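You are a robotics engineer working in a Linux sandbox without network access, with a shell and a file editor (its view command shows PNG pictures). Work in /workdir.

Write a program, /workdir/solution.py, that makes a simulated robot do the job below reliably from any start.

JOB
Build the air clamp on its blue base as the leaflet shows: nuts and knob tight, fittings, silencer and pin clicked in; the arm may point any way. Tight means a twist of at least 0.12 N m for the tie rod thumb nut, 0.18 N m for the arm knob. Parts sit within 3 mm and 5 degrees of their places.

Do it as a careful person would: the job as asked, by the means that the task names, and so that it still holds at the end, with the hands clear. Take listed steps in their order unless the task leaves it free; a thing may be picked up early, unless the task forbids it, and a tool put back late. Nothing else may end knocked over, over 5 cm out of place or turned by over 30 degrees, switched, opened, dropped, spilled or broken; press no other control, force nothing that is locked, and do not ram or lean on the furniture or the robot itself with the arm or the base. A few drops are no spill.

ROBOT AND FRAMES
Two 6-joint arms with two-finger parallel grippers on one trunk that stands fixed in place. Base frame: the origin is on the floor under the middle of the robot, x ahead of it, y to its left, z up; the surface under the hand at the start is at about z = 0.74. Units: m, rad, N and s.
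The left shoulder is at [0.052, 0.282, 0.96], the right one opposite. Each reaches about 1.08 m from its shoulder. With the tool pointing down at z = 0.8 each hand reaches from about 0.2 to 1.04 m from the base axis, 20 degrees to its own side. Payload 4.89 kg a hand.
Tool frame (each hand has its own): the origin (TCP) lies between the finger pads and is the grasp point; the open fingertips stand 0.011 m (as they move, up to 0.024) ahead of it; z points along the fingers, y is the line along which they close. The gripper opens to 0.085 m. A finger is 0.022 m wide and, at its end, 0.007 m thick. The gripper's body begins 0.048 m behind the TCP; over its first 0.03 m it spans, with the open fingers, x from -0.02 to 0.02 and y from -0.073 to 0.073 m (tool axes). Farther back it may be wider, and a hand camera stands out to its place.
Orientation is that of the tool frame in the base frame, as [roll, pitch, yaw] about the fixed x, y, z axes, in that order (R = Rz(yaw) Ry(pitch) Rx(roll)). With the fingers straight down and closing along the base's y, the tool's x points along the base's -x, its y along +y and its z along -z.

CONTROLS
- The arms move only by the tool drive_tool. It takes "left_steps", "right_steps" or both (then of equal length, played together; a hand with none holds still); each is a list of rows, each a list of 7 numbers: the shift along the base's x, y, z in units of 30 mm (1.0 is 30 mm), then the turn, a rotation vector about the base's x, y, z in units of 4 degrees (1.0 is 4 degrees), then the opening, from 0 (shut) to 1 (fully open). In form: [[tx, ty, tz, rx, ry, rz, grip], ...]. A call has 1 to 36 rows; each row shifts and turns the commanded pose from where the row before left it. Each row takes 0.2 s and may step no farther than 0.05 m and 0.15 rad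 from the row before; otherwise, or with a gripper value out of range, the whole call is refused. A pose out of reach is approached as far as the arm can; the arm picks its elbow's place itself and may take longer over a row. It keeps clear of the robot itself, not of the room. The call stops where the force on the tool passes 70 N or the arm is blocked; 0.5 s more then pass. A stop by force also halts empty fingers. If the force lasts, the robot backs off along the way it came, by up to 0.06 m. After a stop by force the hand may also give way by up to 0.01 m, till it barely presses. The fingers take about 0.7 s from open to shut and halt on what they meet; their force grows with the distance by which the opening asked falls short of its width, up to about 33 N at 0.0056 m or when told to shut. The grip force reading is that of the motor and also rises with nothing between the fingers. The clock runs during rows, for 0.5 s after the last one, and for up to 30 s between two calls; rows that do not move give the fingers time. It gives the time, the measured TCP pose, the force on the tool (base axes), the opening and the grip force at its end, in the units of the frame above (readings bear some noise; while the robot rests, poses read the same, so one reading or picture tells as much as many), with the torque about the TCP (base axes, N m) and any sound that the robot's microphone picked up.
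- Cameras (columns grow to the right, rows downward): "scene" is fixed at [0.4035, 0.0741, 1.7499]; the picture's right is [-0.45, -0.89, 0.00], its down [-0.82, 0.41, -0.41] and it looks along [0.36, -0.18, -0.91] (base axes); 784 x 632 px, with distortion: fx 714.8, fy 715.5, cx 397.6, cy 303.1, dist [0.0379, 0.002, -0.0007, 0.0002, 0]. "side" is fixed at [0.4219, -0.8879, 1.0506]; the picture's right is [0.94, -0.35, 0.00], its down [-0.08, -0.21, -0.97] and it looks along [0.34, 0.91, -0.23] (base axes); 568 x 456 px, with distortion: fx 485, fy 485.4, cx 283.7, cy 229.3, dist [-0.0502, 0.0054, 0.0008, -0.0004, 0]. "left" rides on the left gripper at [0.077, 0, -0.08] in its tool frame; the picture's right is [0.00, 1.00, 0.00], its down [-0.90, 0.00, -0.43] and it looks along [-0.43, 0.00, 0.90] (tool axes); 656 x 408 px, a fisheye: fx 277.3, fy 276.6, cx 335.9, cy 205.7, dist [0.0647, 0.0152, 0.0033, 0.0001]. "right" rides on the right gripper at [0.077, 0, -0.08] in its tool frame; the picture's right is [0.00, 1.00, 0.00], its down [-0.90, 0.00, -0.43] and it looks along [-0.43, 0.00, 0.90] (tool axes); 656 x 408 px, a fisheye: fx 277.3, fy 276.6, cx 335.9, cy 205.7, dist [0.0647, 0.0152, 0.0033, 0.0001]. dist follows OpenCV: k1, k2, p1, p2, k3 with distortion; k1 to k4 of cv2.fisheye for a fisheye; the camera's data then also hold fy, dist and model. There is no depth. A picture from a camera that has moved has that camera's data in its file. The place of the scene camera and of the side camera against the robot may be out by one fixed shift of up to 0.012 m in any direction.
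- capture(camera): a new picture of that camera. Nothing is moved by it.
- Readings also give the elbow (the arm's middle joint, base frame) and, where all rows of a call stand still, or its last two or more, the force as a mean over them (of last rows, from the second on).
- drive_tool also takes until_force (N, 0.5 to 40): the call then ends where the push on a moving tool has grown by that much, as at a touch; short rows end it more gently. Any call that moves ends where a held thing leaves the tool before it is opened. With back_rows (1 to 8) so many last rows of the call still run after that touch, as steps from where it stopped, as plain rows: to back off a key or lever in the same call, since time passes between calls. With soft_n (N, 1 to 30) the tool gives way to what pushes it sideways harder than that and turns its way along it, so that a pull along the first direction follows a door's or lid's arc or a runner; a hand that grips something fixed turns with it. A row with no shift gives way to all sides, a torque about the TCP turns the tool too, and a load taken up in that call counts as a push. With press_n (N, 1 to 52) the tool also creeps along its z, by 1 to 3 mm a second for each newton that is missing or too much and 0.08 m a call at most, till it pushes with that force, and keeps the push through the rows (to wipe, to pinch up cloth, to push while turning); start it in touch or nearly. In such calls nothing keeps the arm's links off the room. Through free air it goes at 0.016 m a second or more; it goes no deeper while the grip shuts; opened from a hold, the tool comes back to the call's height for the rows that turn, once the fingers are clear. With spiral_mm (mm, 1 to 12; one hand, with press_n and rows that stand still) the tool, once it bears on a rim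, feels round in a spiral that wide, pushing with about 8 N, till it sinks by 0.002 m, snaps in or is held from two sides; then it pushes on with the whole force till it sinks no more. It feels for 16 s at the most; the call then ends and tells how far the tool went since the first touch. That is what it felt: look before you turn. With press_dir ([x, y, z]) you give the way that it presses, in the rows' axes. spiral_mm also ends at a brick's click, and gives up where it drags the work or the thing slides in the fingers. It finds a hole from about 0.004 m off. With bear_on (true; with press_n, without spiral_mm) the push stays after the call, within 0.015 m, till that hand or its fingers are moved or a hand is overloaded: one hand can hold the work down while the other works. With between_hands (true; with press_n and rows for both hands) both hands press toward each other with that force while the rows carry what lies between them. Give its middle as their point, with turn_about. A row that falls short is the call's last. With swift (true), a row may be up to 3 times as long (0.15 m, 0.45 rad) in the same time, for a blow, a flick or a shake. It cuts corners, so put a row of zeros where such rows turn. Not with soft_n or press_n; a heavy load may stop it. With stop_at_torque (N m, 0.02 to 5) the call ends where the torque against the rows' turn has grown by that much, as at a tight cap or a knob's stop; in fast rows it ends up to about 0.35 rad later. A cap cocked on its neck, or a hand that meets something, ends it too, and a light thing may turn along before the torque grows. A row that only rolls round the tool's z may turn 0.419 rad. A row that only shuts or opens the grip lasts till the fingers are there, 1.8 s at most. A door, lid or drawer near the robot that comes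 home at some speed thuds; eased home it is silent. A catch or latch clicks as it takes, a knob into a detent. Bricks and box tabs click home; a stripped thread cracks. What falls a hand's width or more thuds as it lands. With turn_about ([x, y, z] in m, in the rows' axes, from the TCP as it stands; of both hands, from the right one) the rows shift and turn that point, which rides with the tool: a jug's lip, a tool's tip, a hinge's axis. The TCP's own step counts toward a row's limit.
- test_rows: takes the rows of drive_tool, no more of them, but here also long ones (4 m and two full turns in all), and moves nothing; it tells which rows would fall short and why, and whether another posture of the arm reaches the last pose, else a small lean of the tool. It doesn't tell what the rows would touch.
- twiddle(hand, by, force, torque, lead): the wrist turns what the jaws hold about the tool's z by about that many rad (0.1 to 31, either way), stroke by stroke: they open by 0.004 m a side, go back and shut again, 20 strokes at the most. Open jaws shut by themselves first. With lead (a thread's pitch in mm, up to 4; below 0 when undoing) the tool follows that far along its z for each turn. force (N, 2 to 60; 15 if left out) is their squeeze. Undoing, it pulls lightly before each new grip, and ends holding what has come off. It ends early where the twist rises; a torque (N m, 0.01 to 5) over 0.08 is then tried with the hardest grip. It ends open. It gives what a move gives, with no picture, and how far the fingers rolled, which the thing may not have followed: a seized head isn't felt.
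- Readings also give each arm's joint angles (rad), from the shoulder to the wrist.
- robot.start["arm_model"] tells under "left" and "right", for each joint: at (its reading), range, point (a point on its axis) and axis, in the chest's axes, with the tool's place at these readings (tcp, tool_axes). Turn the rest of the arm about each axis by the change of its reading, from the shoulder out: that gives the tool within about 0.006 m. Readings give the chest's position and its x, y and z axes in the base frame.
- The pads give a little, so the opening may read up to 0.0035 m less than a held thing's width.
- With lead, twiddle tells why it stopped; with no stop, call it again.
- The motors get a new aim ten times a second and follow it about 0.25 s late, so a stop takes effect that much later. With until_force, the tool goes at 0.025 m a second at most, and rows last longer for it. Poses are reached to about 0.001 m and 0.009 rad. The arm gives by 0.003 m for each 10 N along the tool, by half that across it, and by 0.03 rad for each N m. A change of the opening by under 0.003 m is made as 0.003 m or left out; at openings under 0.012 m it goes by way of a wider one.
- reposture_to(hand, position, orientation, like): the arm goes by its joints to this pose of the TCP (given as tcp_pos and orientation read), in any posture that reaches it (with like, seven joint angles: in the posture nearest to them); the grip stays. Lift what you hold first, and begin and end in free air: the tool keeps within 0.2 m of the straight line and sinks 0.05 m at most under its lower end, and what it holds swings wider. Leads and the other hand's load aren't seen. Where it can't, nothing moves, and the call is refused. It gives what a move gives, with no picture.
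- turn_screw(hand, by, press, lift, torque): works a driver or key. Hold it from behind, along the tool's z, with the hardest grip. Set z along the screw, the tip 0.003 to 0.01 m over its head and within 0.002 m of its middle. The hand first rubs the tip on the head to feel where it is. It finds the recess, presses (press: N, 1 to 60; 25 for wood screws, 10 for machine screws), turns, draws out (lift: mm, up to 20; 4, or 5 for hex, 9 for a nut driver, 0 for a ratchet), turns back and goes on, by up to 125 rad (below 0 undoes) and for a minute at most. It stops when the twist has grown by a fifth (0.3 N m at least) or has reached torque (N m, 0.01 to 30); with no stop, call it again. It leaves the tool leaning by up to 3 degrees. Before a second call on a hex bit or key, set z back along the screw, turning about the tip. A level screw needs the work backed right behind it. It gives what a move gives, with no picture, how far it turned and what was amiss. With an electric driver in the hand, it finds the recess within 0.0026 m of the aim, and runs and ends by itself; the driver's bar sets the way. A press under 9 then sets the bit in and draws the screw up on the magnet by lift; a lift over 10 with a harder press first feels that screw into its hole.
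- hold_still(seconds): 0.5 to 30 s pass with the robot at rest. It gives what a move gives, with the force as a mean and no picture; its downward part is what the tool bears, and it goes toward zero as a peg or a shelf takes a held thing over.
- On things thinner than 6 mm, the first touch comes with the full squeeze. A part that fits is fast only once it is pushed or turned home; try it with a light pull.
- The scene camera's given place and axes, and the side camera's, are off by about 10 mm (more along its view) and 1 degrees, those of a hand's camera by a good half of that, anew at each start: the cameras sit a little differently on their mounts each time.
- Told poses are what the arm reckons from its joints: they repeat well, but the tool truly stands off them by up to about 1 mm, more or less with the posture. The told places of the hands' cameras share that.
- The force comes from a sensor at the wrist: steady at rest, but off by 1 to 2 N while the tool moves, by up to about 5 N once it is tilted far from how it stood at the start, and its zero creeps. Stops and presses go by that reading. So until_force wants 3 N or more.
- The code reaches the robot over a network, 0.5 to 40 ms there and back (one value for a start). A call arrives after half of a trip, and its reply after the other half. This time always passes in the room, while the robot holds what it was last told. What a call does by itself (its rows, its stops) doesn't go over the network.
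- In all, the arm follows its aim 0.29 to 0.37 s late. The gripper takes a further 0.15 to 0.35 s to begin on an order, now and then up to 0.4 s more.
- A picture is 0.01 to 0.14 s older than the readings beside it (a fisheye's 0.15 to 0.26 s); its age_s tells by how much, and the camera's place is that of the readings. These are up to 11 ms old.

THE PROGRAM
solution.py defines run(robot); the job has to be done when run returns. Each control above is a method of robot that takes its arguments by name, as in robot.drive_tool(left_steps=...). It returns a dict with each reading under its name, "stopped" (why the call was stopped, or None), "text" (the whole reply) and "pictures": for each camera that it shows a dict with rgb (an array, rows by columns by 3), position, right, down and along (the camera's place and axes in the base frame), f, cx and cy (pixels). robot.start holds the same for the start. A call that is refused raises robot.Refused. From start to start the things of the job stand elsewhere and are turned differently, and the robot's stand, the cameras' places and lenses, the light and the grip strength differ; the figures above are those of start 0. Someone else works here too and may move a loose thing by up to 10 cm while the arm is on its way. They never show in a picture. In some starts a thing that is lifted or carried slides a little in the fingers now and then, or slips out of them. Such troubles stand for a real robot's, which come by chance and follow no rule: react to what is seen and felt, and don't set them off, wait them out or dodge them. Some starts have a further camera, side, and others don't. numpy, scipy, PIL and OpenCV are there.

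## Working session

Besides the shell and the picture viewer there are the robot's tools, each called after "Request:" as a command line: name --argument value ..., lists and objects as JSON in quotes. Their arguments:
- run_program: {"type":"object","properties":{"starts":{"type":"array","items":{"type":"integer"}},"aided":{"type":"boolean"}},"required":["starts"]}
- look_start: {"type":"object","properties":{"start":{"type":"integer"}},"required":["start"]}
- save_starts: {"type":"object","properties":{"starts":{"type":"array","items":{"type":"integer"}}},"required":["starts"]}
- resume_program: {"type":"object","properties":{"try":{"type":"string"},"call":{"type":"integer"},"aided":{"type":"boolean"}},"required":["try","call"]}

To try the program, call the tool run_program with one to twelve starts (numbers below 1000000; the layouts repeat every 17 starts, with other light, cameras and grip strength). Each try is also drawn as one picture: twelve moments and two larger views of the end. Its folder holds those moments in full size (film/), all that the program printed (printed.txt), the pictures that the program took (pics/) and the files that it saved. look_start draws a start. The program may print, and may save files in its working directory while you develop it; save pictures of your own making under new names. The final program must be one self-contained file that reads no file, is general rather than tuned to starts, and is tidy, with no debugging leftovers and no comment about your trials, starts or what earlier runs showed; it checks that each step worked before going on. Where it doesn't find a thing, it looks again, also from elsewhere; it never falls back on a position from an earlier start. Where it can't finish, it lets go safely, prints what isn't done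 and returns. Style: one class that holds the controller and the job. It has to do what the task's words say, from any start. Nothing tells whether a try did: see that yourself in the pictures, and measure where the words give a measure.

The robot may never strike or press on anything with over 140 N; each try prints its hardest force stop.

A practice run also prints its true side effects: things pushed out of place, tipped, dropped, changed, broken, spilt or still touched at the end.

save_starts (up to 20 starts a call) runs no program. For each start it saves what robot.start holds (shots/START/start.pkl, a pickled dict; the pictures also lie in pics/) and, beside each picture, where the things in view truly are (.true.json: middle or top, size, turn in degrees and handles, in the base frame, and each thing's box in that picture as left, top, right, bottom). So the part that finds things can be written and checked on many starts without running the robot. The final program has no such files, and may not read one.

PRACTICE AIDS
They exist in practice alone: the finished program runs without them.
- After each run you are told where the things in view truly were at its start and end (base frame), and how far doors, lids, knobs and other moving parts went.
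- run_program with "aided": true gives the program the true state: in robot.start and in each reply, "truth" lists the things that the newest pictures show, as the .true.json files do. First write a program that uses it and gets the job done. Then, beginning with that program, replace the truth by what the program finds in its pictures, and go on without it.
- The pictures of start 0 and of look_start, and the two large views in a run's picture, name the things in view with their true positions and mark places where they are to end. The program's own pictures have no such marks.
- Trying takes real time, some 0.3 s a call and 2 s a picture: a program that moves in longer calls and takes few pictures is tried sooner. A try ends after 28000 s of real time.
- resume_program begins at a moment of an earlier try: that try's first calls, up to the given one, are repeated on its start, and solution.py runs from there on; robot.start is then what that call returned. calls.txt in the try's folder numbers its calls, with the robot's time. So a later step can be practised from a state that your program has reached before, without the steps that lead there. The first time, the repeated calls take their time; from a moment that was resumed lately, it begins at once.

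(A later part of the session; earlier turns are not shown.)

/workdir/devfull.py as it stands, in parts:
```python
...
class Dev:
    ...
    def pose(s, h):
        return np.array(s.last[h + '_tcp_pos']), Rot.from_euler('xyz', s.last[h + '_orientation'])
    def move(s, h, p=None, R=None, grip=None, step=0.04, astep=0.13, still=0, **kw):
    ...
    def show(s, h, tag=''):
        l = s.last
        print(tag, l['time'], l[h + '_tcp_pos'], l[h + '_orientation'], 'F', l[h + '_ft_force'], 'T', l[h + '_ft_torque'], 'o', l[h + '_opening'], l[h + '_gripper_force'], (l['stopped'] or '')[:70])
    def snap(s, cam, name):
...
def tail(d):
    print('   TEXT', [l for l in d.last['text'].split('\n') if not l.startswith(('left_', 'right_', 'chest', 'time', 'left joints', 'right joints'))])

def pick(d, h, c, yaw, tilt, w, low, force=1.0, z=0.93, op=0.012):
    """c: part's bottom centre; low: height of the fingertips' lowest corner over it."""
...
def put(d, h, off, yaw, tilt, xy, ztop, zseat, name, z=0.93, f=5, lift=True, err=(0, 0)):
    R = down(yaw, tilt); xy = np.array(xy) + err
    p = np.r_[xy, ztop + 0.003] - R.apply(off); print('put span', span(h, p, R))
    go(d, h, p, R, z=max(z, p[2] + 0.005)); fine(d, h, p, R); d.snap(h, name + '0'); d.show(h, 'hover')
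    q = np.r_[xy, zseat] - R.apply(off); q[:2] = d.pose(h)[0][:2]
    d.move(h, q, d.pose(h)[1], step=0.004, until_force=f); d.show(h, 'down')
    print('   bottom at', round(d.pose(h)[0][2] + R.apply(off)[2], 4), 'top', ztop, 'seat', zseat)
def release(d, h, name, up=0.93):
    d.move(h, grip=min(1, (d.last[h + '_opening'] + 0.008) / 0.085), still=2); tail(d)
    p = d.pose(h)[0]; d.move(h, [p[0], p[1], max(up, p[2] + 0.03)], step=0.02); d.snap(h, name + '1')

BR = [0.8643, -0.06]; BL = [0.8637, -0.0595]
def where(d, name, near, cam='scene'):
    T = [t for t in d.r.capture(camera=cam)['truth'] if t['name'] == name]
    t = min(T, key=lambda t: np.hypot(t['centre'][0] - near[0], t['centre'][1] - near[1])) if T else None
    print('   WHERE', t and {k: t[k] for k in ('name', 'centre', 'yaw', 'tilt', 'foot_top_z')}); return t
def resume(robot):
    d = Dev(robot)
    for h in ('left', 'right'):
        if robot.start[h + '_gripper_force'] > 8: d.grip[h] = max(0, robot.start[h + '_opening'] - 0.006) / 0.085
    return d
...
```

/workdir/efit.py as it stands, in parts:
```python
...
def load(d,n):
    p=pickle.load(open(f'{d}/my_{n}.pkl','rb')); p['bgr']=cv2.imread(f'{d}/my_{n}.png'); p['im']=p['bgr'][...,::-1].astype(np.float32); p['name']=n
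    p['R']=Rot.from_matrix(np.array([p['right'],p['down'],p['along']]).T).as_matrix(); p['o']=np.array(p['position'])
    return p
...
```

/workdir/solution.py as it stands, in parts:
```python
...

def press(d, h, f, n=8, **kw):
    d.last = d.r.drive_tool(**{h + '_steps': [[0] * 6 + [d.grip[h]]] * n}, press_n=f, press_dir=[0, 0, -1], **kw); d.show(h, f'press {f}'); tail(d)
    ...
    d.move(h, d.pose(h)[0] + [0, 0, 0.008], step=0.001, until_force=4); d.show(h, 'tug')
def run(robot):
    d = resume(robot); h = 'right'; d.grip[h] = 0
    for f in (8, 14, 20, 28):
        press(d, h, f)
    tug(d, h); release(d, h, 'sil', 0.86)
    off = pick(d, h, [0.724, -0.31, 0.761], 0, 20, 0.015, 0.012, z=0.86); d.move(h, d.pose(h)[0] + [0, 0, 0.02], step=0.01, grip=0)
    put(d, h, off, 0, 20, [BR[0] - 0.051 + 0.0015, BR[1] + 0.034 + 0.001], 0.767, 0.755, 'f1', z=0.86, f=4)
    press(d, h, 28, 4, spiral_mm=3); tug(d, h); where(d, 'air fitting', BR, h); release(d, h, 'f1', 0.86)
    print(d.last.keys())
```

Request:
resume_program --try "021_start0" --call 299 --aided true

```text
start 0: the program ran to its end; ended at 822 s after 28 calls; force stops 0; side effects: none; picture: runs/022_start0/film.png
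truly, at the start (base frame, m): cylinder gasket middle [0.825, 0.246, 0.755], turned -92.0 degrees; cylinder gasket middle [0.903, 0.245, 0.755], turned -90.0 degrees; buffer ring middle [0.736, 0.09, 0.744], turned -37.0 degrees; buffer ring middle [0.63, 0.153, 0.744], turned 147.0 degrees; cylinder barrel middle [0.958, 0.075, 0.765], turned 2.0 degrees; piston rod middle [0.707, 0.226, 0.8], turned -149.0 degrees; piston ring middle [0.706, 0.35, 0.744], turned -165.0 degrees; cylinder head middle [0.853, 0.108, 0.749], turned -98.0 degrees; rod bush middle [0.664, -0.24, 0.752], turned 20.0 degrees; rod wiper middle [0.987, -0.031, 0.744], turned -34.0 degrees; clamp arm middle [0.797, -0.212, 0.747], turned -179.0 degrees; tie rod thumb nut middle [0.931, -0.275, 0.751], turned 171.0 degrees; tie rod thumb nut middle [0.63, -0.3, 0.751], turned 36.0 degrees; tie rod thumb nut middle [0.886, -0.211, 0.751], turned 114.0 degrees; tie rod thumb nut middle [0.663, -0.033, 0.751], turned 170.0 degrees; arm knob middle [0.804, -0.464, 0.749], turned 21.0 degrees
truly, at the end (base frame, m): cylinder gasket middle [0.864, -0.06, 0.767], turned -90.0 degrees; cylinder gasket middle [0.863, -0.06, 0.82], turned -90.0 degrees; cylinder barrel middle [0.864, -0.06, 0.794], turned -90.0 degrees; piston rod middle [0.863, -0.06, 0.834], turned 4.0 degrees; cylinder head middle [0.863, -0.061, 0.831], turned -90.0 degrees; rod bush middle [0.863, -0.06, 0.836], turned 11.0 degrees; rod wiper middle [0.863, -0.06, 0.852], turned -49.0 degrees; clamp arm middle [0.858, -0.031, 0.875], turned 100.0 degrees; tie rod thumb nut middle [0.931, -0.275, 0.751], turned 171.0 degrees; tie rod thumb nut middle [0.845, -0.096, 0.851], turned 21.0 degrees; tie rod thumb nut middle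 [0.886, -0.211, 0.751], turned 114.0 degrees; tie rod thumb nut middle [0.663, -0.033, 0.751], turned 170.0 degrees; arm knob middle [0.863, -0.06, 0.891], turned -101.0 degrees; pressure pin middle [0.968, -0.084, 0.76], turned -155.0 degrees; air fitting middle [0.813, -0.026, 0.773], turned -90.0 degrees; air fitting middle [0.724, -0.35, 0.776], turned -90.0 degrees
, -0.0599, 0.7958] [3.138, 0.358, 3.14] F [-3.7, -0.9, 13.4] T [-0.12, -0.05, -0.08] o 0.0139 21.5 
   TEXT ['stops so far: 1']
press 20 785.0 [0.8075, -0.0603, 0.7925] [3.14, 0.36, 3.14] F [-5.9, -1.8, 20.2] T [-0.19, -0.04, -0.08] o 0.0139 21.4 
   TEXT ['heard: snap', 'stops so far: 1']
press 28 787.3 [0.8074, -0.0603, 0.7925] [3.14, 0.361, 3.14] F [-7.8, -2.9, 27.1] T [-0.19, -0.01, -0.09] o 0.0139 21.3 
   TEXT ['stops so far: 1']
tug 788.4 [0.8075, -0.0602, 0.7925] [-3.141, 0.361, 3.14] F [-0.7, 0.9, 2.9] T [-0.13, -0.04, -0.08] o 0.0139 21.4 stopped in row 3 (right hand): the force on the tool changed by as muc
   TEXT ['stops so far: 1']
pick span (np.float64(0.47752995347006866), np.float64(-2.1906555884995855))
   fine err [-0.05  0.2  -0.35] [ 3.4  2.1 -0.4]
gripped 799.3 [0.7178, -0.3098, 0.7986] [3.138, 0.347, 3.14] F [-0.6, 0.9, 0.8] T [-0.14, -0.05, -0.08] o 0.0149 24.5 
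put span (np.float64(0.6695408951593411), np.float64(19.611528528551215))
   fine err [-0.52  0.1  -0.29] [ 1.5 -3.9 -0. ]
hover 808.9 [0.808, -0.0249, 0.8073] [3.14, 0.353, 3.141] F [-0.2, 0.8, 0.7] T [-0.09, 0.04, -0.07] o 0.0149 24.8 
down 810.3 [0.8084, -0.025, 0.8034] [3.14, 0.354, -3.141] F [-0.8, 0.7, 1.7] T [-0.09, -0.09, -0.06] o 0.0149 25.2 stopped in row 4 (right hand): the force on the tool changed by as muc
   bottom at 0.7658 top 0.767 seat 0.755
press 28 815.9 [0.8069, -0.0265, 0.7927] [3.14, 0.367, 3.14] F [-0.7, 1.2, 4.5] T [-0.07, -0.13, -0.05] o 0.0149 24.7 stopped in row 4 (right hand): it sank and bears again, or is held fro
   TEXT ['the right tool went since the first touch: [-0.0012, -0.0016, -0.0109]', 'stops so far: 1', 'stopped in row 4 (right hand): it sank and bears again, or is held from two sides; the commanded pose is now the measured one']
tug 818.4 [0.8073, -0.0267, 0.8] [3.14, 0.365, 3.14] F [-0.7, 0.7, -0.1] T [-0.09, -0.07, -0.07] o 0.0149 25.2 
   WHERE {'name': 'air fitting', 'centre': [0.813, -0.027, 0.78], 'yaw': -89.0, 'tilt': 0, 'foot_top_z': [0.765, 0.795]}
   TEXT ['stops so far: 1']
dict_keys(['stopped', 'text', 'time', 'left_tcp_pos', 'left_orientation', 'left_ft_force', 'left_ft_torque', 'left_opening', 'left_gripper_force', 'left_joint angles', 'left_elbow', 'right_tcp_pos', 'right_orientation', 'right_ft_force', 'right_ft_torque', 'right_opening', 'right_gripper_force', 'right_joint angles', 'right_elbow', "right joints allow a turn about the tool's z of", 'chest position', 'chest axes', 'stops so far', 'truth', 'pictures'])
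```

```bash
cd /workdir; python - <<'EOF'
s=open('solution.py').read()
i=s.index('def press('); j=s.index('def run(')
open('devfull.py','a').write('\n'+s[i:j])
EOF
cat devfull.py > solution.py; cat >> solution.py <<'EOF'
def run(robot):
    d = resume(robot); h = 'right'
    print(d.last["right joints allow a turn about the tool's z of"], d.last['right_joint angles'])
    off = pick(d, h, [0.968, -0.084, 0.74], 62, 25, 0.016, 0.027, z=0.97); d.grip[h] = 0
    put(d, h, off, 62, 25, [0.8527, 0.001], 0.883, 0.85, 'pin', z=0.97, f=4); where(d, 'pressure pin', BR, h)
    for f in (8, 14, 20, 26):
        press(d, h, f)
        if 'snap' in d.last['text']: print({k: v for k, v in d.last.items() if k.startswith('he')}); break
    where(d, 'pressure pin', BR, h); release(d, h, 'pin', 0.97); where(d, 'pressure pin', BR, h)
EOF
```

```text
(no output)
```

Request:
resume_program --try "022_start0" --call 327 --aided true

```text
start 0: the program crashed; ended at 822 s after 0 calls; force stops 0; side effects: none; picture: runs/023_start0/film.png
truly, at the start (base frame, m): cylinder gasket middle [0.825, 0.246, 0.755], turned -92.0 degrees; cylinder gasket middle [0.903, 0.245, 0.755], turned -90.0 degrees; buffer ring middle [0.736, 0.09, 0.744], turned -37.0 degrees; buffer ring middle [0.63, 0.153, 0.744], turned 147.0 degrees; cylinder barrel middle [0.958, 0.075, 0.765], turned 2.0 degrees; piston rod middle [0.707, 0.226, 0.8], turned -149.0 degrees; piston ring middle [0.706, 0.35, 0.744], turned -165.0 degrees; cylinder head middle [0.853, 0.108, 0.749], turned -98.0 degrees; rod bush middle [0.664, -0.24, 0.752], turned 20.0 degrees; rod wiper middle [0.987, -0.031, 0.744], turned -34.0 degrees; clamp arm middle [0.797, -0.212, 0.747], turned -179.0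 degrees; tie rod thumb nut middle [0.931, -0.275, 0.751], turned 171.0 degrees; tie rod thumb nut middle [0.63, -0.3, 0.751], turned 36.0 degrees; tie rod thumb nut middle [0.886, -0.211, 0.751], turned 114.0 degrees; tie rod thumb nut middle [0.663, -0.033, 0.751], turned 170.0 degrees; arm knob middle [0.804, -0.464, 0.749], turned 21.0 degrees
truly, at the end (base frame, m): cylinder gasket middle [0.864, -0.06, 0.767], turned -90.0 degrees; cylinder gasket middle [0.863, -0.06, 0.82], turned -90.0 degrees; cylinder barrel middle [0.864, -0.06, 0.794], turned -90.0 degrees; piston rod middle [0.863, -0.06, 0.834], turned 4.0 degrees; cylinder head middle [0.863, -0.061, 0.831], turned -90.0 degrees; rod bush middle [0.863, -0.06, 0.836], turned 11.0 degrees; rod wiper middle [0.863, -0.06, 0.852], turned -49.0 degrees; clamp arm middle [0.858, -0.031, 0.875], turned 100.0 degrees; tie rod thumb nut middle [0.931, -0.275, 0.751], turned 171.0 degrees; tie rod thumb nut middle [0.845, -0.096, 0.851], turned 21.0 degrees; tie rod thumb nut middle [0.886, -0.211, 0.751], turned 114.0 degrees; tie rod thumb nut middle [0.663, -0.033, 0.751], turned 170.0 degrees; arm knob middle [0.863, -0.06, 0.891], turned -101.0 degrees; pressure pin middle [0.968, -0.084, 0.76], turned -155.0 degrees; air fitting middle [0.813, -0.026, 0.773], turned -90.0 degrees; air fitting middle [0.724, -0.35, 0.776], turned -90.0 degrees
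Traceback (most recent call last):
  File "solution.py", line 113, in run
    print(d.last["right joints allow a turn about the tool's z of"], d.last['right_joint angles'])
          ~~~~~~^^^^^^^^^^^^^^^^^^^^^^^^^^^^^^^^^^^^^^^^^^^^^^^^^^^
KeyError: "right joints allow a turn about the tool's z of"
```

```bash
cd /workdir; sed -i '/joints allow/d' solution.py; tail -2 runs/022_start0/calls.txt
```

```text
326 821.5 s drive_tool
327 821.5 s capture
```

Request:
resume_program --try "022_start0" --call 326 --aided true

```text
start 0: the program ran to its end; ended at 856 s after 24 calls; force stops 0; side effects: none; picture: runs/024_start0/film.png
truly, at the start (base frame, m): cylinder gasket middle [0.825, 0.246, 0.755], turned -92.0 degrees; cylinder gasket middle [0.903, 0.245, 0.755], turned -90.0 degrees; buffer ring middle [0.736, 0.09, 0.744], turned -37.0 degrees; buffer ring middle [0.63, 0.153, 0.744], turned 147.0 degrees; cylinder barrel middle [0.958, 0.075, 0.765], turned 2.0 degrees; piston rod middle [0.707, 0.226, 0.8], turned -149.0 degrees; piston ring middle [0.706, 0.35, 0.744], turned -165.0 degrees; cylinder head middle [0.853, 0.108, 0.749], turned -98.0 degrees; rod bush middle [0.664, -0.24, 0.752], turned 20.0 degrees; rod wiper middle [0.987, -0.031, 0.744], turned -34.0 degrees; clamp arm middle [0.797, -0.212, 0.747], turned -179.0 degrees; tie rod thumb nut middle [0.931, -0.275, 0.751], turned 171.0 degrees; tie rod thumb nut middle [0.63, -0.3, 0.751], turned 36.0 degrees; tie rod thumb nut middle [0.886, -0.211, 0.751], turned 114.0 degrees; tie rod thumb nut middle [0.663, -0.033, 0.751], turned 170.0 degrees; arm knob middle [0.804, -0.464, 0.749], turned 21.0 degrees
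truly, at the end (base frame, m): cylinder gasket middle [0.864, -0.06, 0.767], turned -90.0 degrees; cylinder gasket middle [0.863, -0.06, 0.82], turned -90.0 degrees; cylinder barrel middle [0.864, -0.06, 0.794], turned -90.0 degrees; piston rod middle [0.863, -0.06, 0.834], turned 2.0 degrees; cylinder head middle [0.863, -0.061, 0.831], turned -90.0 degrees; rod bush middle [0.863, -0.06, 0.836], turned 14.0 degrees; rod wiper middle [0.863, -0.06, 0.852], turned -25.0 degrees; clamp arm middle [0.859, -0.031, 0.875], turned 98.0 degrees; tie rod thumb nut middle [0.931, -0.275, 0.751], turned 171.0 degrees; tie rod thumb nut middle [0.845, -0.096, 0.851], turned 22.0 degrees; tie rod thumb nut middle [0.886, -0.211, 0.751], turned 114.0 degrees; tie rod thumb nut middle [0.663, -0.033, 0.751], turned 170.0 degrees; arm knob middle [0.863, -0.06, 0.891], turned -102.0 degrees; pressure pin middle [0.855, 0.001, 0.877], turned -155.0 degrees; air fitting middle [0.813, -0.026, 0.773], turned -91.0 degrees; air fitting middle [0.724, -0.35, 0.776], turned -90.0 degrees
pick span (np.float64(0.7832270437214576), np.float64(-52.34109917355319))
   fine err [-0.24 -0.    0.76] [-1.4  2.4 -2.8]
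gripped 833.6 [0.9642, -0.0907, 0.7938] [3.141, 0.434, -2.063] F [-1.3, 0.0, -0.4] T [0.01, -0.16, -0.04] o 0.0155 23.5 
put span (np.float64(0.722571452918496), np.float64(-45.07143061999908))
   fine err [0.47 0.11 0.32] [ 1.7 -4.6  6. ]
hover 842.1 [0.8495, -0.0058, 0.9401] [-3.138, 0.44, -2.052] F [-1.7, 0.0, -0.6] T [0.0, -0.2, -0.06] o 0.0155 23.8 
down 844.9 [0.8499, -0.0063, 0.9115] [-3.138, 0.44, -2.052] F [-1.5, 0.2, 0.5] T [-0.04, -0.22, -0.07] o 0.0155 23.8 stopped in row 10 (right hand): the force on the tool changed by as mu
   bottom at 0.8577 top 0.883 seat 0.85
   WHERE {'name': 'pressure pin', 'centre': [0.854, 0.001, 0.878], 'yaw': -155.0, 'tilt': 0, 'foot_top_z': [0.858, 0.899]}
press 8 847.2 [0.8497, -0.006, 0.911] [-3.133, 0.444, -2.051] F [-1.6, -0.7, 7.5] T [-0.02, -0.26, -0.07] o 0.0155 23.6 
   TEXT ['stops so far: 1']
press 14 849.6 [0.8503, -0.0059, 0.9103] [-3.133, 0.448, -2.049] F [-2.2, 0.2, 13.6] T [0.08, -0.26, -0.06] o 0.0155 23.6 
   TEXT ['stops so far: 1']
press 20 851.9 [0.8498, -0.0058, 0.9092] [-3.128, 0.454, -2.047] F [-2.3, -0.4, 19.9] T [0.11, -0.34, -0.07] o 0.0155 23.8 
   TEXT ['heard: snap', 'stops so far: 1']
{'heard': 'snap'}
   WHERE {'name': 'pressure pin', 'centre': [0.854, 0.001, 0.876], 'yaw': -155.0, 'tilt': 1, 'foot_top_z': [0.856, 0.897]}
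   TEXT ['stops so far: 1']
   WHERE {'name': 'pressure pin', 'centre': [0.855, 0.001, 0.877], 'yaw': -155.0, 'tilt': 0, 'foot_top_z': [0.857, 0.898]}
```

```bash
cd /workdir; df -h . | tail -1; python - <<'EOF'
import pickle,numpy as np
s=pickle.load(open('shots/0/start.pkl','rb')); m=s['arm_model']
for h in ('left','right'): print(h,np.round(np.array(m[h]['range']),2).tolist())
print([k for k in s if not k.startswith(('left','right'))]); print({k:(v if k!='rgb' else 0) for k,v in s['pictures']['left'].items()})
import cv2,glob
print(glob.glob('runs/004_start0/my_g*.png'))
ims=[cv2.imread(f'shots/{i}/pics/000_right.png')[::-1,::-1] for i in range(16)]
ims=[cv2.resize(i,None,fx=.5,fy=.5,interpolation=cv2.INTER_AREA) for i in ims]
cv2.imwrite('v/a.png',np.vstack([np.hstack(ims[i:i+4]) for i in range(0,16,4)]))
EOF
cat devfull.py > solution.py; cat >> solution.py <<'EOF'
def run(robot):
    d = resume(robot); h = 'right'; d.grip[h] = 0.036 / 0.085
    d.show(h); print(d.last['right_joint angles'])
    print(robot.test_rows(right_steps=[[0, 0, -0.33, 0, 0, 0, d.grip[h]]] * 2)['text'][-600:])
    d.move(h, d.pose(h)[0] - [0, 0, 0.02], step=0.002); d.show(h); tail(d); print(d.last['right_joint angles']); d.snap('side', 's')
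EOF
```

```text
/dev/vda        252G  1.8G   80G   3% /
left [[-2.97, 2.97], [-1.66, 1.95], [0.0, 0.0], [0.03, 2.86], [-1.15, 4.76], [-2.97, 2.97], [-3.05, 3.05]]
right [[-2.97, 2.97], [-1.66, 1.95], [0.0, 0.0], [0.03, 2.86], [-1.15, 4.76], [-2.97, 2.97], [-3.05, 3.05]]
['stopped', 'text', 'time', 'chest position', 'chest axes', 'pictures', 'arm_model']
{'position': array([0.5333, 0.252 , 1.1655]), 'right': array([-3.0e-04,  1.0e+00,  1.3e-03]), 'down': array([ 9.023e-01, -4.000e-04,  4.310e-01]), 'along': array([ 0.431 ,  0.0013, -0.9023]), 'f': 277.3, 'cx': 335.9, 'cy': 205.7, 'fy': 276.6, 'dist': array([0.0647, 0.0152, 0.0033, 0.0001]), 'model': 'fisheye', 'age_s': 0.23, 'rgb': 0}
['runs/004_start0/my_g0.png', 'runs/004_start0/my_g2.png', 'runs/004_start0/my_g1.png']
```

Request:
resume_program --try "015_start0" --call 165

```text
start 0: the program ran to its end; ended at 269 s after 3 calls; force stops 0; side effects: ac base is still touched; ac head is still touched; picture: runs/025_start0/film.png
truly, at the start (base frame, m): cylinder gasket middle [0.825, 0.246, 0.755], turned -92.0 degrees; cylinder gasket middle [0.903, 0.245, 0.755], turned -90.0 degrees; buffer ring middle [0.736, 0.09, 0.744], turned -37.0 degrees; buffer ring middle [0.63, 0.153, 0.744], turned 147.0 degrees; cylinder barrel middle [0.958, 0.075, 0.765], turned 2.0 degrees; piston rod middle [0.707, 0.226, 0.8], turned -149.0 degrees; piston ring middle [0.706, 0.35, 0.744], turned -165.0 degrees; cylinder head middle [0.853, 0.108, 0.749], turned -98.0 degrees; rod bush middle [0.664, -0.24, 0.752], turned 20.0 degrees; rod wiper middle [0.987, -0.031, 0.744], turned -34.0 degrees; clamp arm middle [0.797, -0.212, 0.747], turned -179.0 degrees; tie rod thumb nut middle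 [0.931, -0.275, 0.751], turned 171.0 degrees; tie rod thumb nut middle [0.63, -0.3, 0.751], turned 36.0 degrees; tie rod thumb nut middle [0.886, -0.211, 0.751], turned 114.0 degrees; tie rod thumb nut middle [0.663, -0.033, 0.751], turned 170.0 degrees; arm knob middle [0.804, -0.464, 0.749], turned 21.0 degrees
truly, at the end (base frame, m): cylinder gasket middle [0.864, -0.06, 0.767], turned -90.0 degrees; cylinder gasket middle [0.864, -0.06, 0.82], turned -90.0 degrees; buffer ring middle [0.864, -0.06, 0.77], turned 52.0 degrees; buffer ring middle [0.863, -0.06, 0.8], turned 146.0 degrees; cylinder barrel middle [0.864, -0.06, 0.794], turned -90.0 degrees; piston rod middle [0.864, -0.06, 0.834], turned -149.0 degrees; piston ring middle [0.863, -0.06, 0.792], turned -165.0 degrees; cylinder head middle [0.863, -0.06, 0.831], turned -90.0 degrees; rod bush middle [0.864, -0.06, 0.836], turned 20.0 degrees; rod wiper middle [0.987, -0.031, 0.744], turned -34.0 degrees; clamp arm middle [0.797, -0.212, 0.747], turned -179.0 degrees; tie rod thumb nut middle [0.931, -0.275, 0.751], turned 171.0 degrees; tie rod thumb nut middle [0.63, -0.3, 0.751], turned 36.0 degrees; tie rod thumb nut middle [0.886, -0.211, 0.751], turned 114.0 degrees; tie rod thumb nut middle [0.663, -0.033, 0.751], turned 170.0 degrees; arm knob middle [0.804, -0.464, 0.749], turned 21.0 degrees
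 266.5 [0.9806, -0.0291, 0.7861] [3.122, -0.487, -0.108] F [-0.1, 1.1, 1.2] T [-0.11, 0.1, -0.1] o 0.036 0.0 
[0.318, 1.41, 0.0, 0.342, 2.194, 1.782, -2.759]
every row is in reach
 269.5 [0.9788, -0.0316, 0.7765] [3.113, -0.438, -0.114] F [11.3, 3.6, 15.1] T [-0.21, 2.2, -0.38] o 0.036 0.1 
   TEXT []
[0.314, 1.457, 0.0, 0.244, 2.093, 1.773, -2.749]
```

View /workdir/v/a.png

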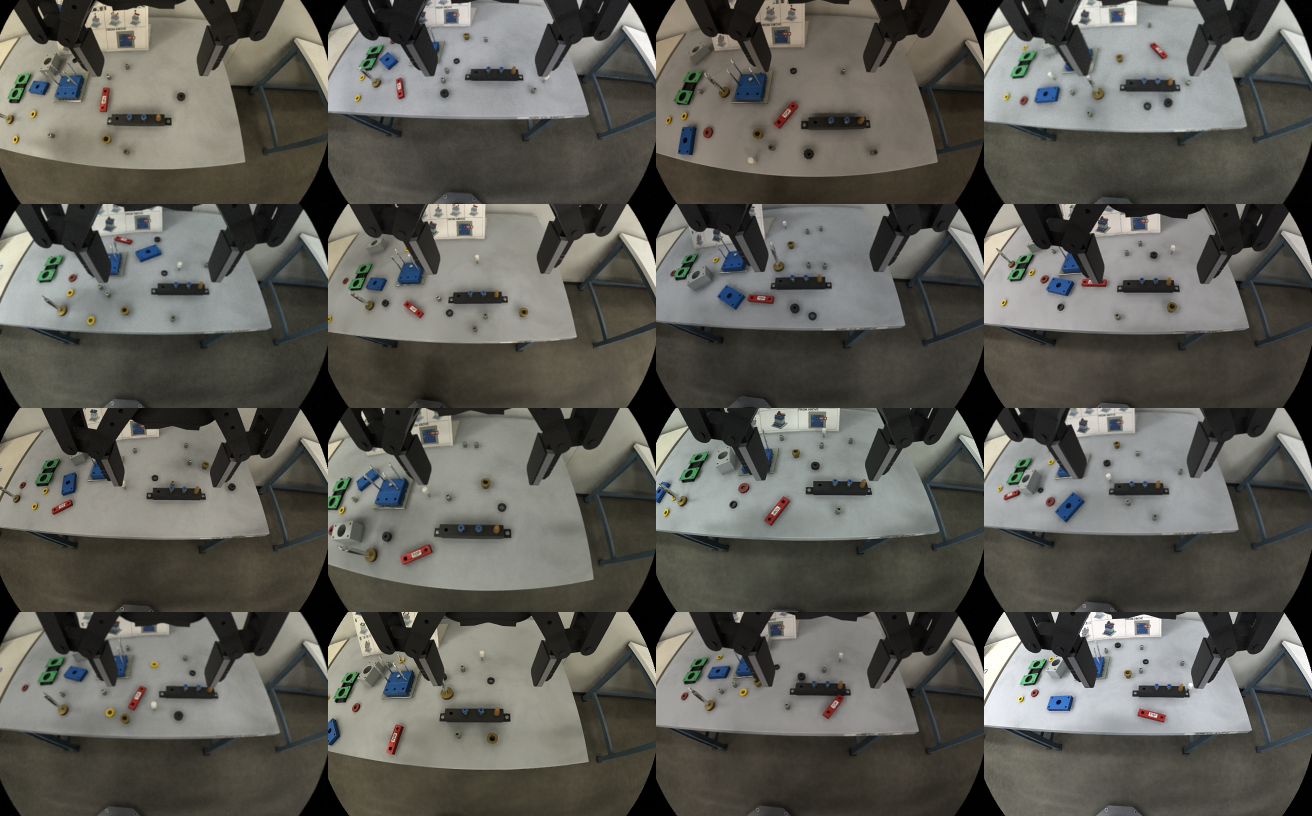

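```bash
cd /workdir; python - <<'EOF'
import cv2,numpy as np
a=cv2.imread('runs/025_start0/my_s.png')[60:330,150:470]
ims=[cv2.resize(a,None,fx=2,fy=2,interpolation=cv2.INTER_CUBIC)]
for k in (0,1,2):
    b=cv2.imread(f'runs/004_start0/my_g{k}.png'); print(b.shape); ims.append(cv2.resize(b,(640,540),interpolation=cv2.INTER_CUBIC))
im=np.vstack([np.hstack(ims[:2]),np.hstack(ims[2:])]); cv2.imwrite('v/a.png',(255*(im/255)**0.7).astype(np.uint8))
EOF
tail -12 runs/004_start0/solution.py
```

```text
(408, 656, 3)
(408, 656, 3)
(408, 656, 3)
    k = 0
    for yaw, pitch, dist, up, side in [(0,0,.25,0,0),(0,0,.25,.3,.3),(0,0,.25,0,-.5),(0,25,.22,0,0),(40,25,.22,.3,0),(40,0,.24,.1,0),(80,0,.24,0,0),(80,15,.23,.2,.3),(80,0,.3,0,0),(0,0,.3,0,0),(-35,0,.24,0,0),(-35,25,.22,.2,0),(-70,0,.24,0,0),(-100,0,.24,0,-.3),(-140,-20,.24,0,0),(-70,0,.24,0,0),(0,0,.25,-.4,0)]:
        look('left', [0.84, 0.18, 0.762], f'cl{k}', yaw, pitch, dist, up, side); k += 1
    d.move('left', [0.85, 0.42, 0.95], down())
    d.move('left', [0.85, 0.45, 0.86], down())
    for g in (1.0, 0.75, 0.5, 0.3, 0.15, 0.0):
        d.move('left', grip=g, still=2); d.show('left', g); d.snap('left', f'fl{int(g*100)}')
    d.move('left', [0.6, 0.3, 1.0], down(), grip=0.4)
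    d.move('right', [0.6, -0.15, 1.0], down(90, 60), grip=1)
    d.move('left', [0.6, 0.05, 0.95], down(), grip=0.4); d.snap('right', 'g0'); d.show('left')
    d.move('left', [0.6, 0.05, 0.95], down(-90), grip=0.4); d.snap('right', 'g1'); d.show('left')
    d.move('left', grip=1, still=2); d.snap('right', 'g2'); d.show('left')
```

View /workdir/v/a.png

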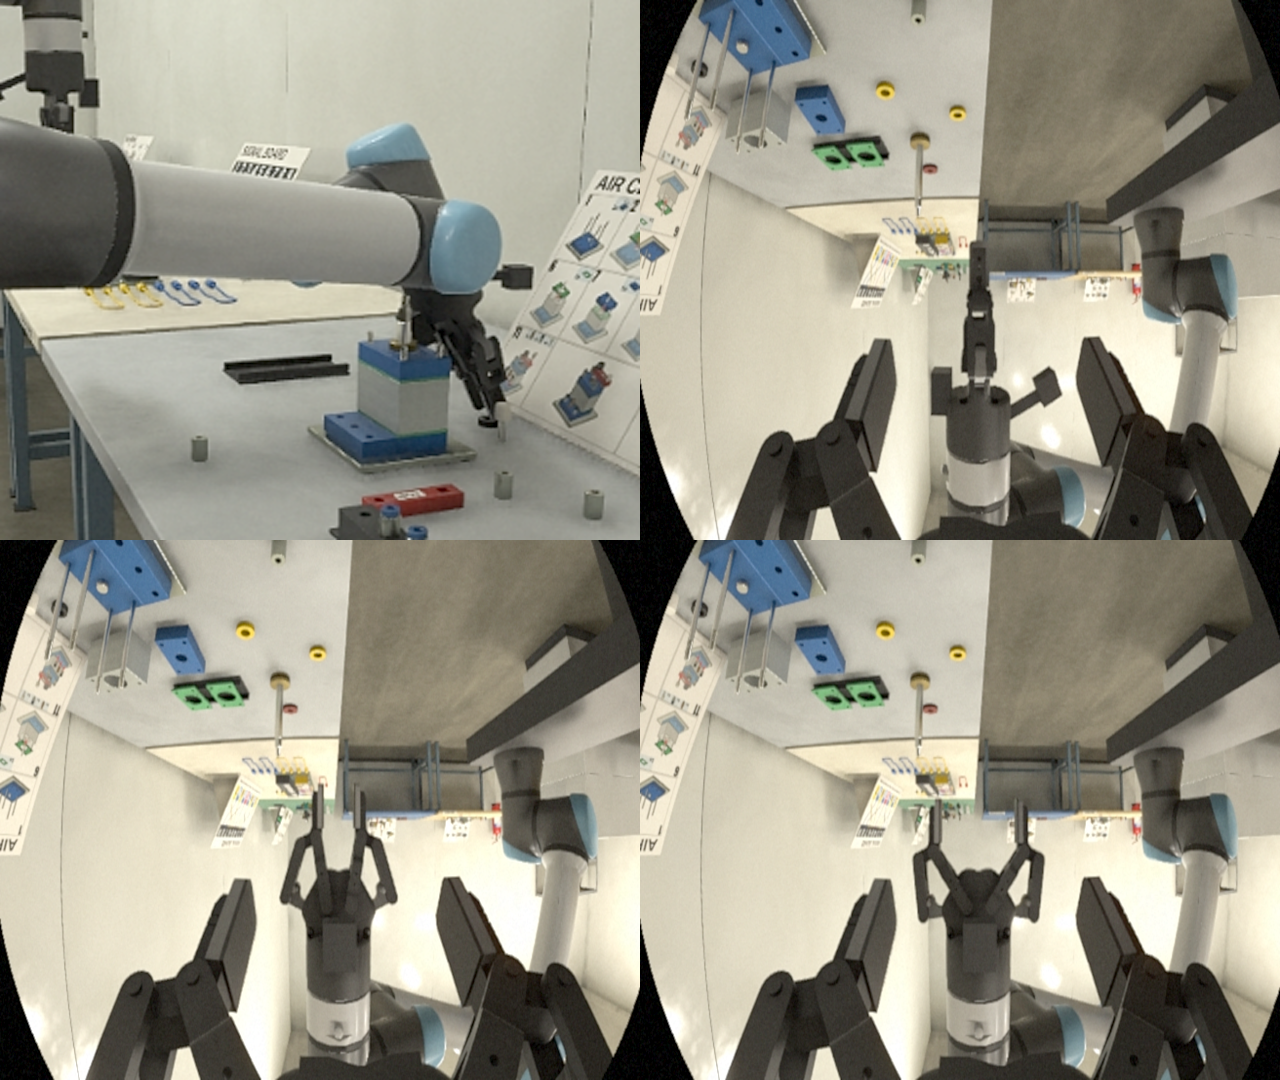

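```bash
cd /workdir; mkdir -p src; cat > src/collect.py <<'EOF'
import numpy as np, cv2, pickle, time
from scipy.spatial.transform import Rotation as Rot
SIDE = {'left': 1, 'right': -1}
CAMERA_PLACE = np.array([0.077, 0, -0.0795])
def frame(pose):
    cy, sy, ct, st = np.cos(np.radians(pose[3])), np.sin(np.radians(pose[3])), np.cos(np.radians(pose[4])), np.sin(np.radians(pose[4]))
    return np.array([[-cy * ct, -sy, cy * st], [-sy * ct, cy, sy * st], [-st, 0, -ct]])
def arm(hand, pose):
    s = SIDE[hand]; M = frame(pose); z = M[:, 2]
    v = pose[:3] - 0.242 * z - [0.06, 0.42 * s, 0.96]
    a = np.arctan2(v[1], v[0]) + s * np.arcsin(0.1333 / np.hypot(v[0], v[1]))
    e = np.array([np.cos(a), np.sin(a), 0]); t = np.array([-e[1], e[0], 0])
    a5 = np.cross(z, t); a5 /= np.linalg.norm(a5); q = v - 0.0997 * a5
    return np.hypot(q @ e, q[2]), -t @ M[:, 0], e
class C:
    def __init__(s, robot):
        s.robot = robot; s.now = robot.start; s.views = []
    def pose(s, h):
        M = Rot.from_euler('xyz', s.now[h + '_orientation']).as_matrix(); q = s.now[h + '_joint angles']
        yaw = np.degrees(np.arctan2(-M[0, 1], M[1, 1])); near = np.degrees(q[0] - q[6])
        return np.r_[s.now[h + '_tcp_pos'], near + (yaw - near + 180) % 360 - 180, np.degrees(np.arctan2(-M[2, 0], -M[2, 2]))]
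    def reach(s, h, pose):
        pose = np.array(pose, float)
        for _ in range(8):
            sp, _, e = arm(h, pose)
            if sp < 0.8005: break
            pose[:3] -= e * (sp - 0.8)
        return pose
    def move(s, h, goal, grip=1.0):
        a = s.pose(h); goal = s.reach(h, goal); d = goal - a
        n = int(max(np.linalg.norm(d[:3]) / 0.04, np.linalg.norm(d[3:]) / 7.5)) + 1
        p, R = a[:3], Rot.from_euler('xyz', s.now[h + '_orientation']); rows = []
        for i in range(1, n + 1):
            q = s.reach(h, a + d * i / n); Q = Rot.from_matrix(frame(q))
            rows.append([float(x) for x in np.r_[(q[:3] - p) / 0.03, (Q * R.inv()).as_rotvec(degrees=True) / 4, grip]]); p, R = q[:3], Q
        rows += [[0] * 6 + [grip]] * 2
        for i in range(0, len(rows), 36):
            s.now = s.robot.drive_tool(**{h + '_steps': rows[i:i + 36]})
            if s.now['stopped']: print('STOP', s.now['stopped'])
        if np.linalg.norm(s.pose(h)[:3] - goal[:3]) > 0.003: print('short', h, goal, s.pose(h))
    def snap(s, h, tag):
        r = s.robot.capture(camera=h); p = dict(r['pictures'][h]); k = len(s.views)
        cv2.imwrite(f'my_{k}.png', p.pop('rgb')[..., ::-1])
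        p.update(hand=h, tag=tag, now={k: v for k, v in s.now.items() if k.startswith(h)}, truth=r.get('truth')); s.views.append(p)
    def eye(s, h, eye, yaw, tilt, tag):
        pose = np.r_[eye, yaw, tilt]; pose[:3] -= frame(pose) @ CAMERA_PLACE
        s.move(h, pose); s.snap(h, tag)
def base_y(start):
    p = start['pictures']['scene']; im = p['rgb'].astype(float)
    m = cv2.morphologyEx(((im[..., 2] > 1.6 * im[..., 0] + 5) & (im[..., 2] > 1.25 * im[..., 1])).astype(np.uint8), cv2.MORPH_CLOSE, np.ones((5, 5)))
    n, l, st, c = cv2.connectedComponentsWithStats(m)
    K = np.array([[p['f'], 0, p['cx']], [0, p['fy'], p['cy']], [0, 0, 1]])
    u = cv2.undistortPoints(c[1:].reshape(-1, 1, 2), K, np.array(p['dist'])).reshape(-1, 2)
    v = np.c_[u, np.ones(len(u))] @ np.array([p['right'], p['down'], p['along']]); P = p['position'] + v * ((0.76 - p['position'][2]) / v[:, 2])[:, None]
    return P[np.argmax(st[1:, 4] * (abs(P[:, 0] - 0.847) < 0.04) * (abs(P[:, 1] + 0.05) < 0.16)), 1]
def run(robot):
    c = C(robot); t0 = time.time(); B = np.array([0.847, base_y(robot.start), 0.766]); print(B)
    c.move('right', [0.5, -0.58, 1.0, 0, 0])
    for h in ('left', 'right'):
        s = SIDE[h]
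        for y in (0.52, 0.37, 0.22, 0.07): c.eye(h, [0.67, y * s, 1.01], 0, 0, 'survey')
        for y in (0.07, 0.22, 0.37, 0.52): c.eye(h, [0.91, y * s, 1.03], -150 * s, -15, 'survey')
        head = np.degrees(np.arctan2(B[1] - 0.42 * s, B[0] - 0.06)) + 9 * s
        for yaw, tilt, z in ((-150, -25, 1.0), (-95, -5, 0.98), (-50, 15, 0.96), (0, 25, 0.94), (0, 0, 0.98), (50, 15, 0.96), (95, -5, 0.98), (150, -25, 1.0)):
            yaw = head + yaw * s; back = (z - B[2]) * np.tan(np.radians(tilt + 15))
            c.eye(h, [B[0] - back * np.cos(np.radians(yaw)), B[1] - back * np.sin(np.radians(yaw)), z], yaw, tilt, 'cal')
        c.move(h, [0.5, 0.58 * s, 1.0, 0, 0])
    pickle.dump(c.views, open('my_views.pkl', 'wb')); print('real', time.time() - t0)
EOF
cp src/collect.py solution.py
```

```text
(no output)
```

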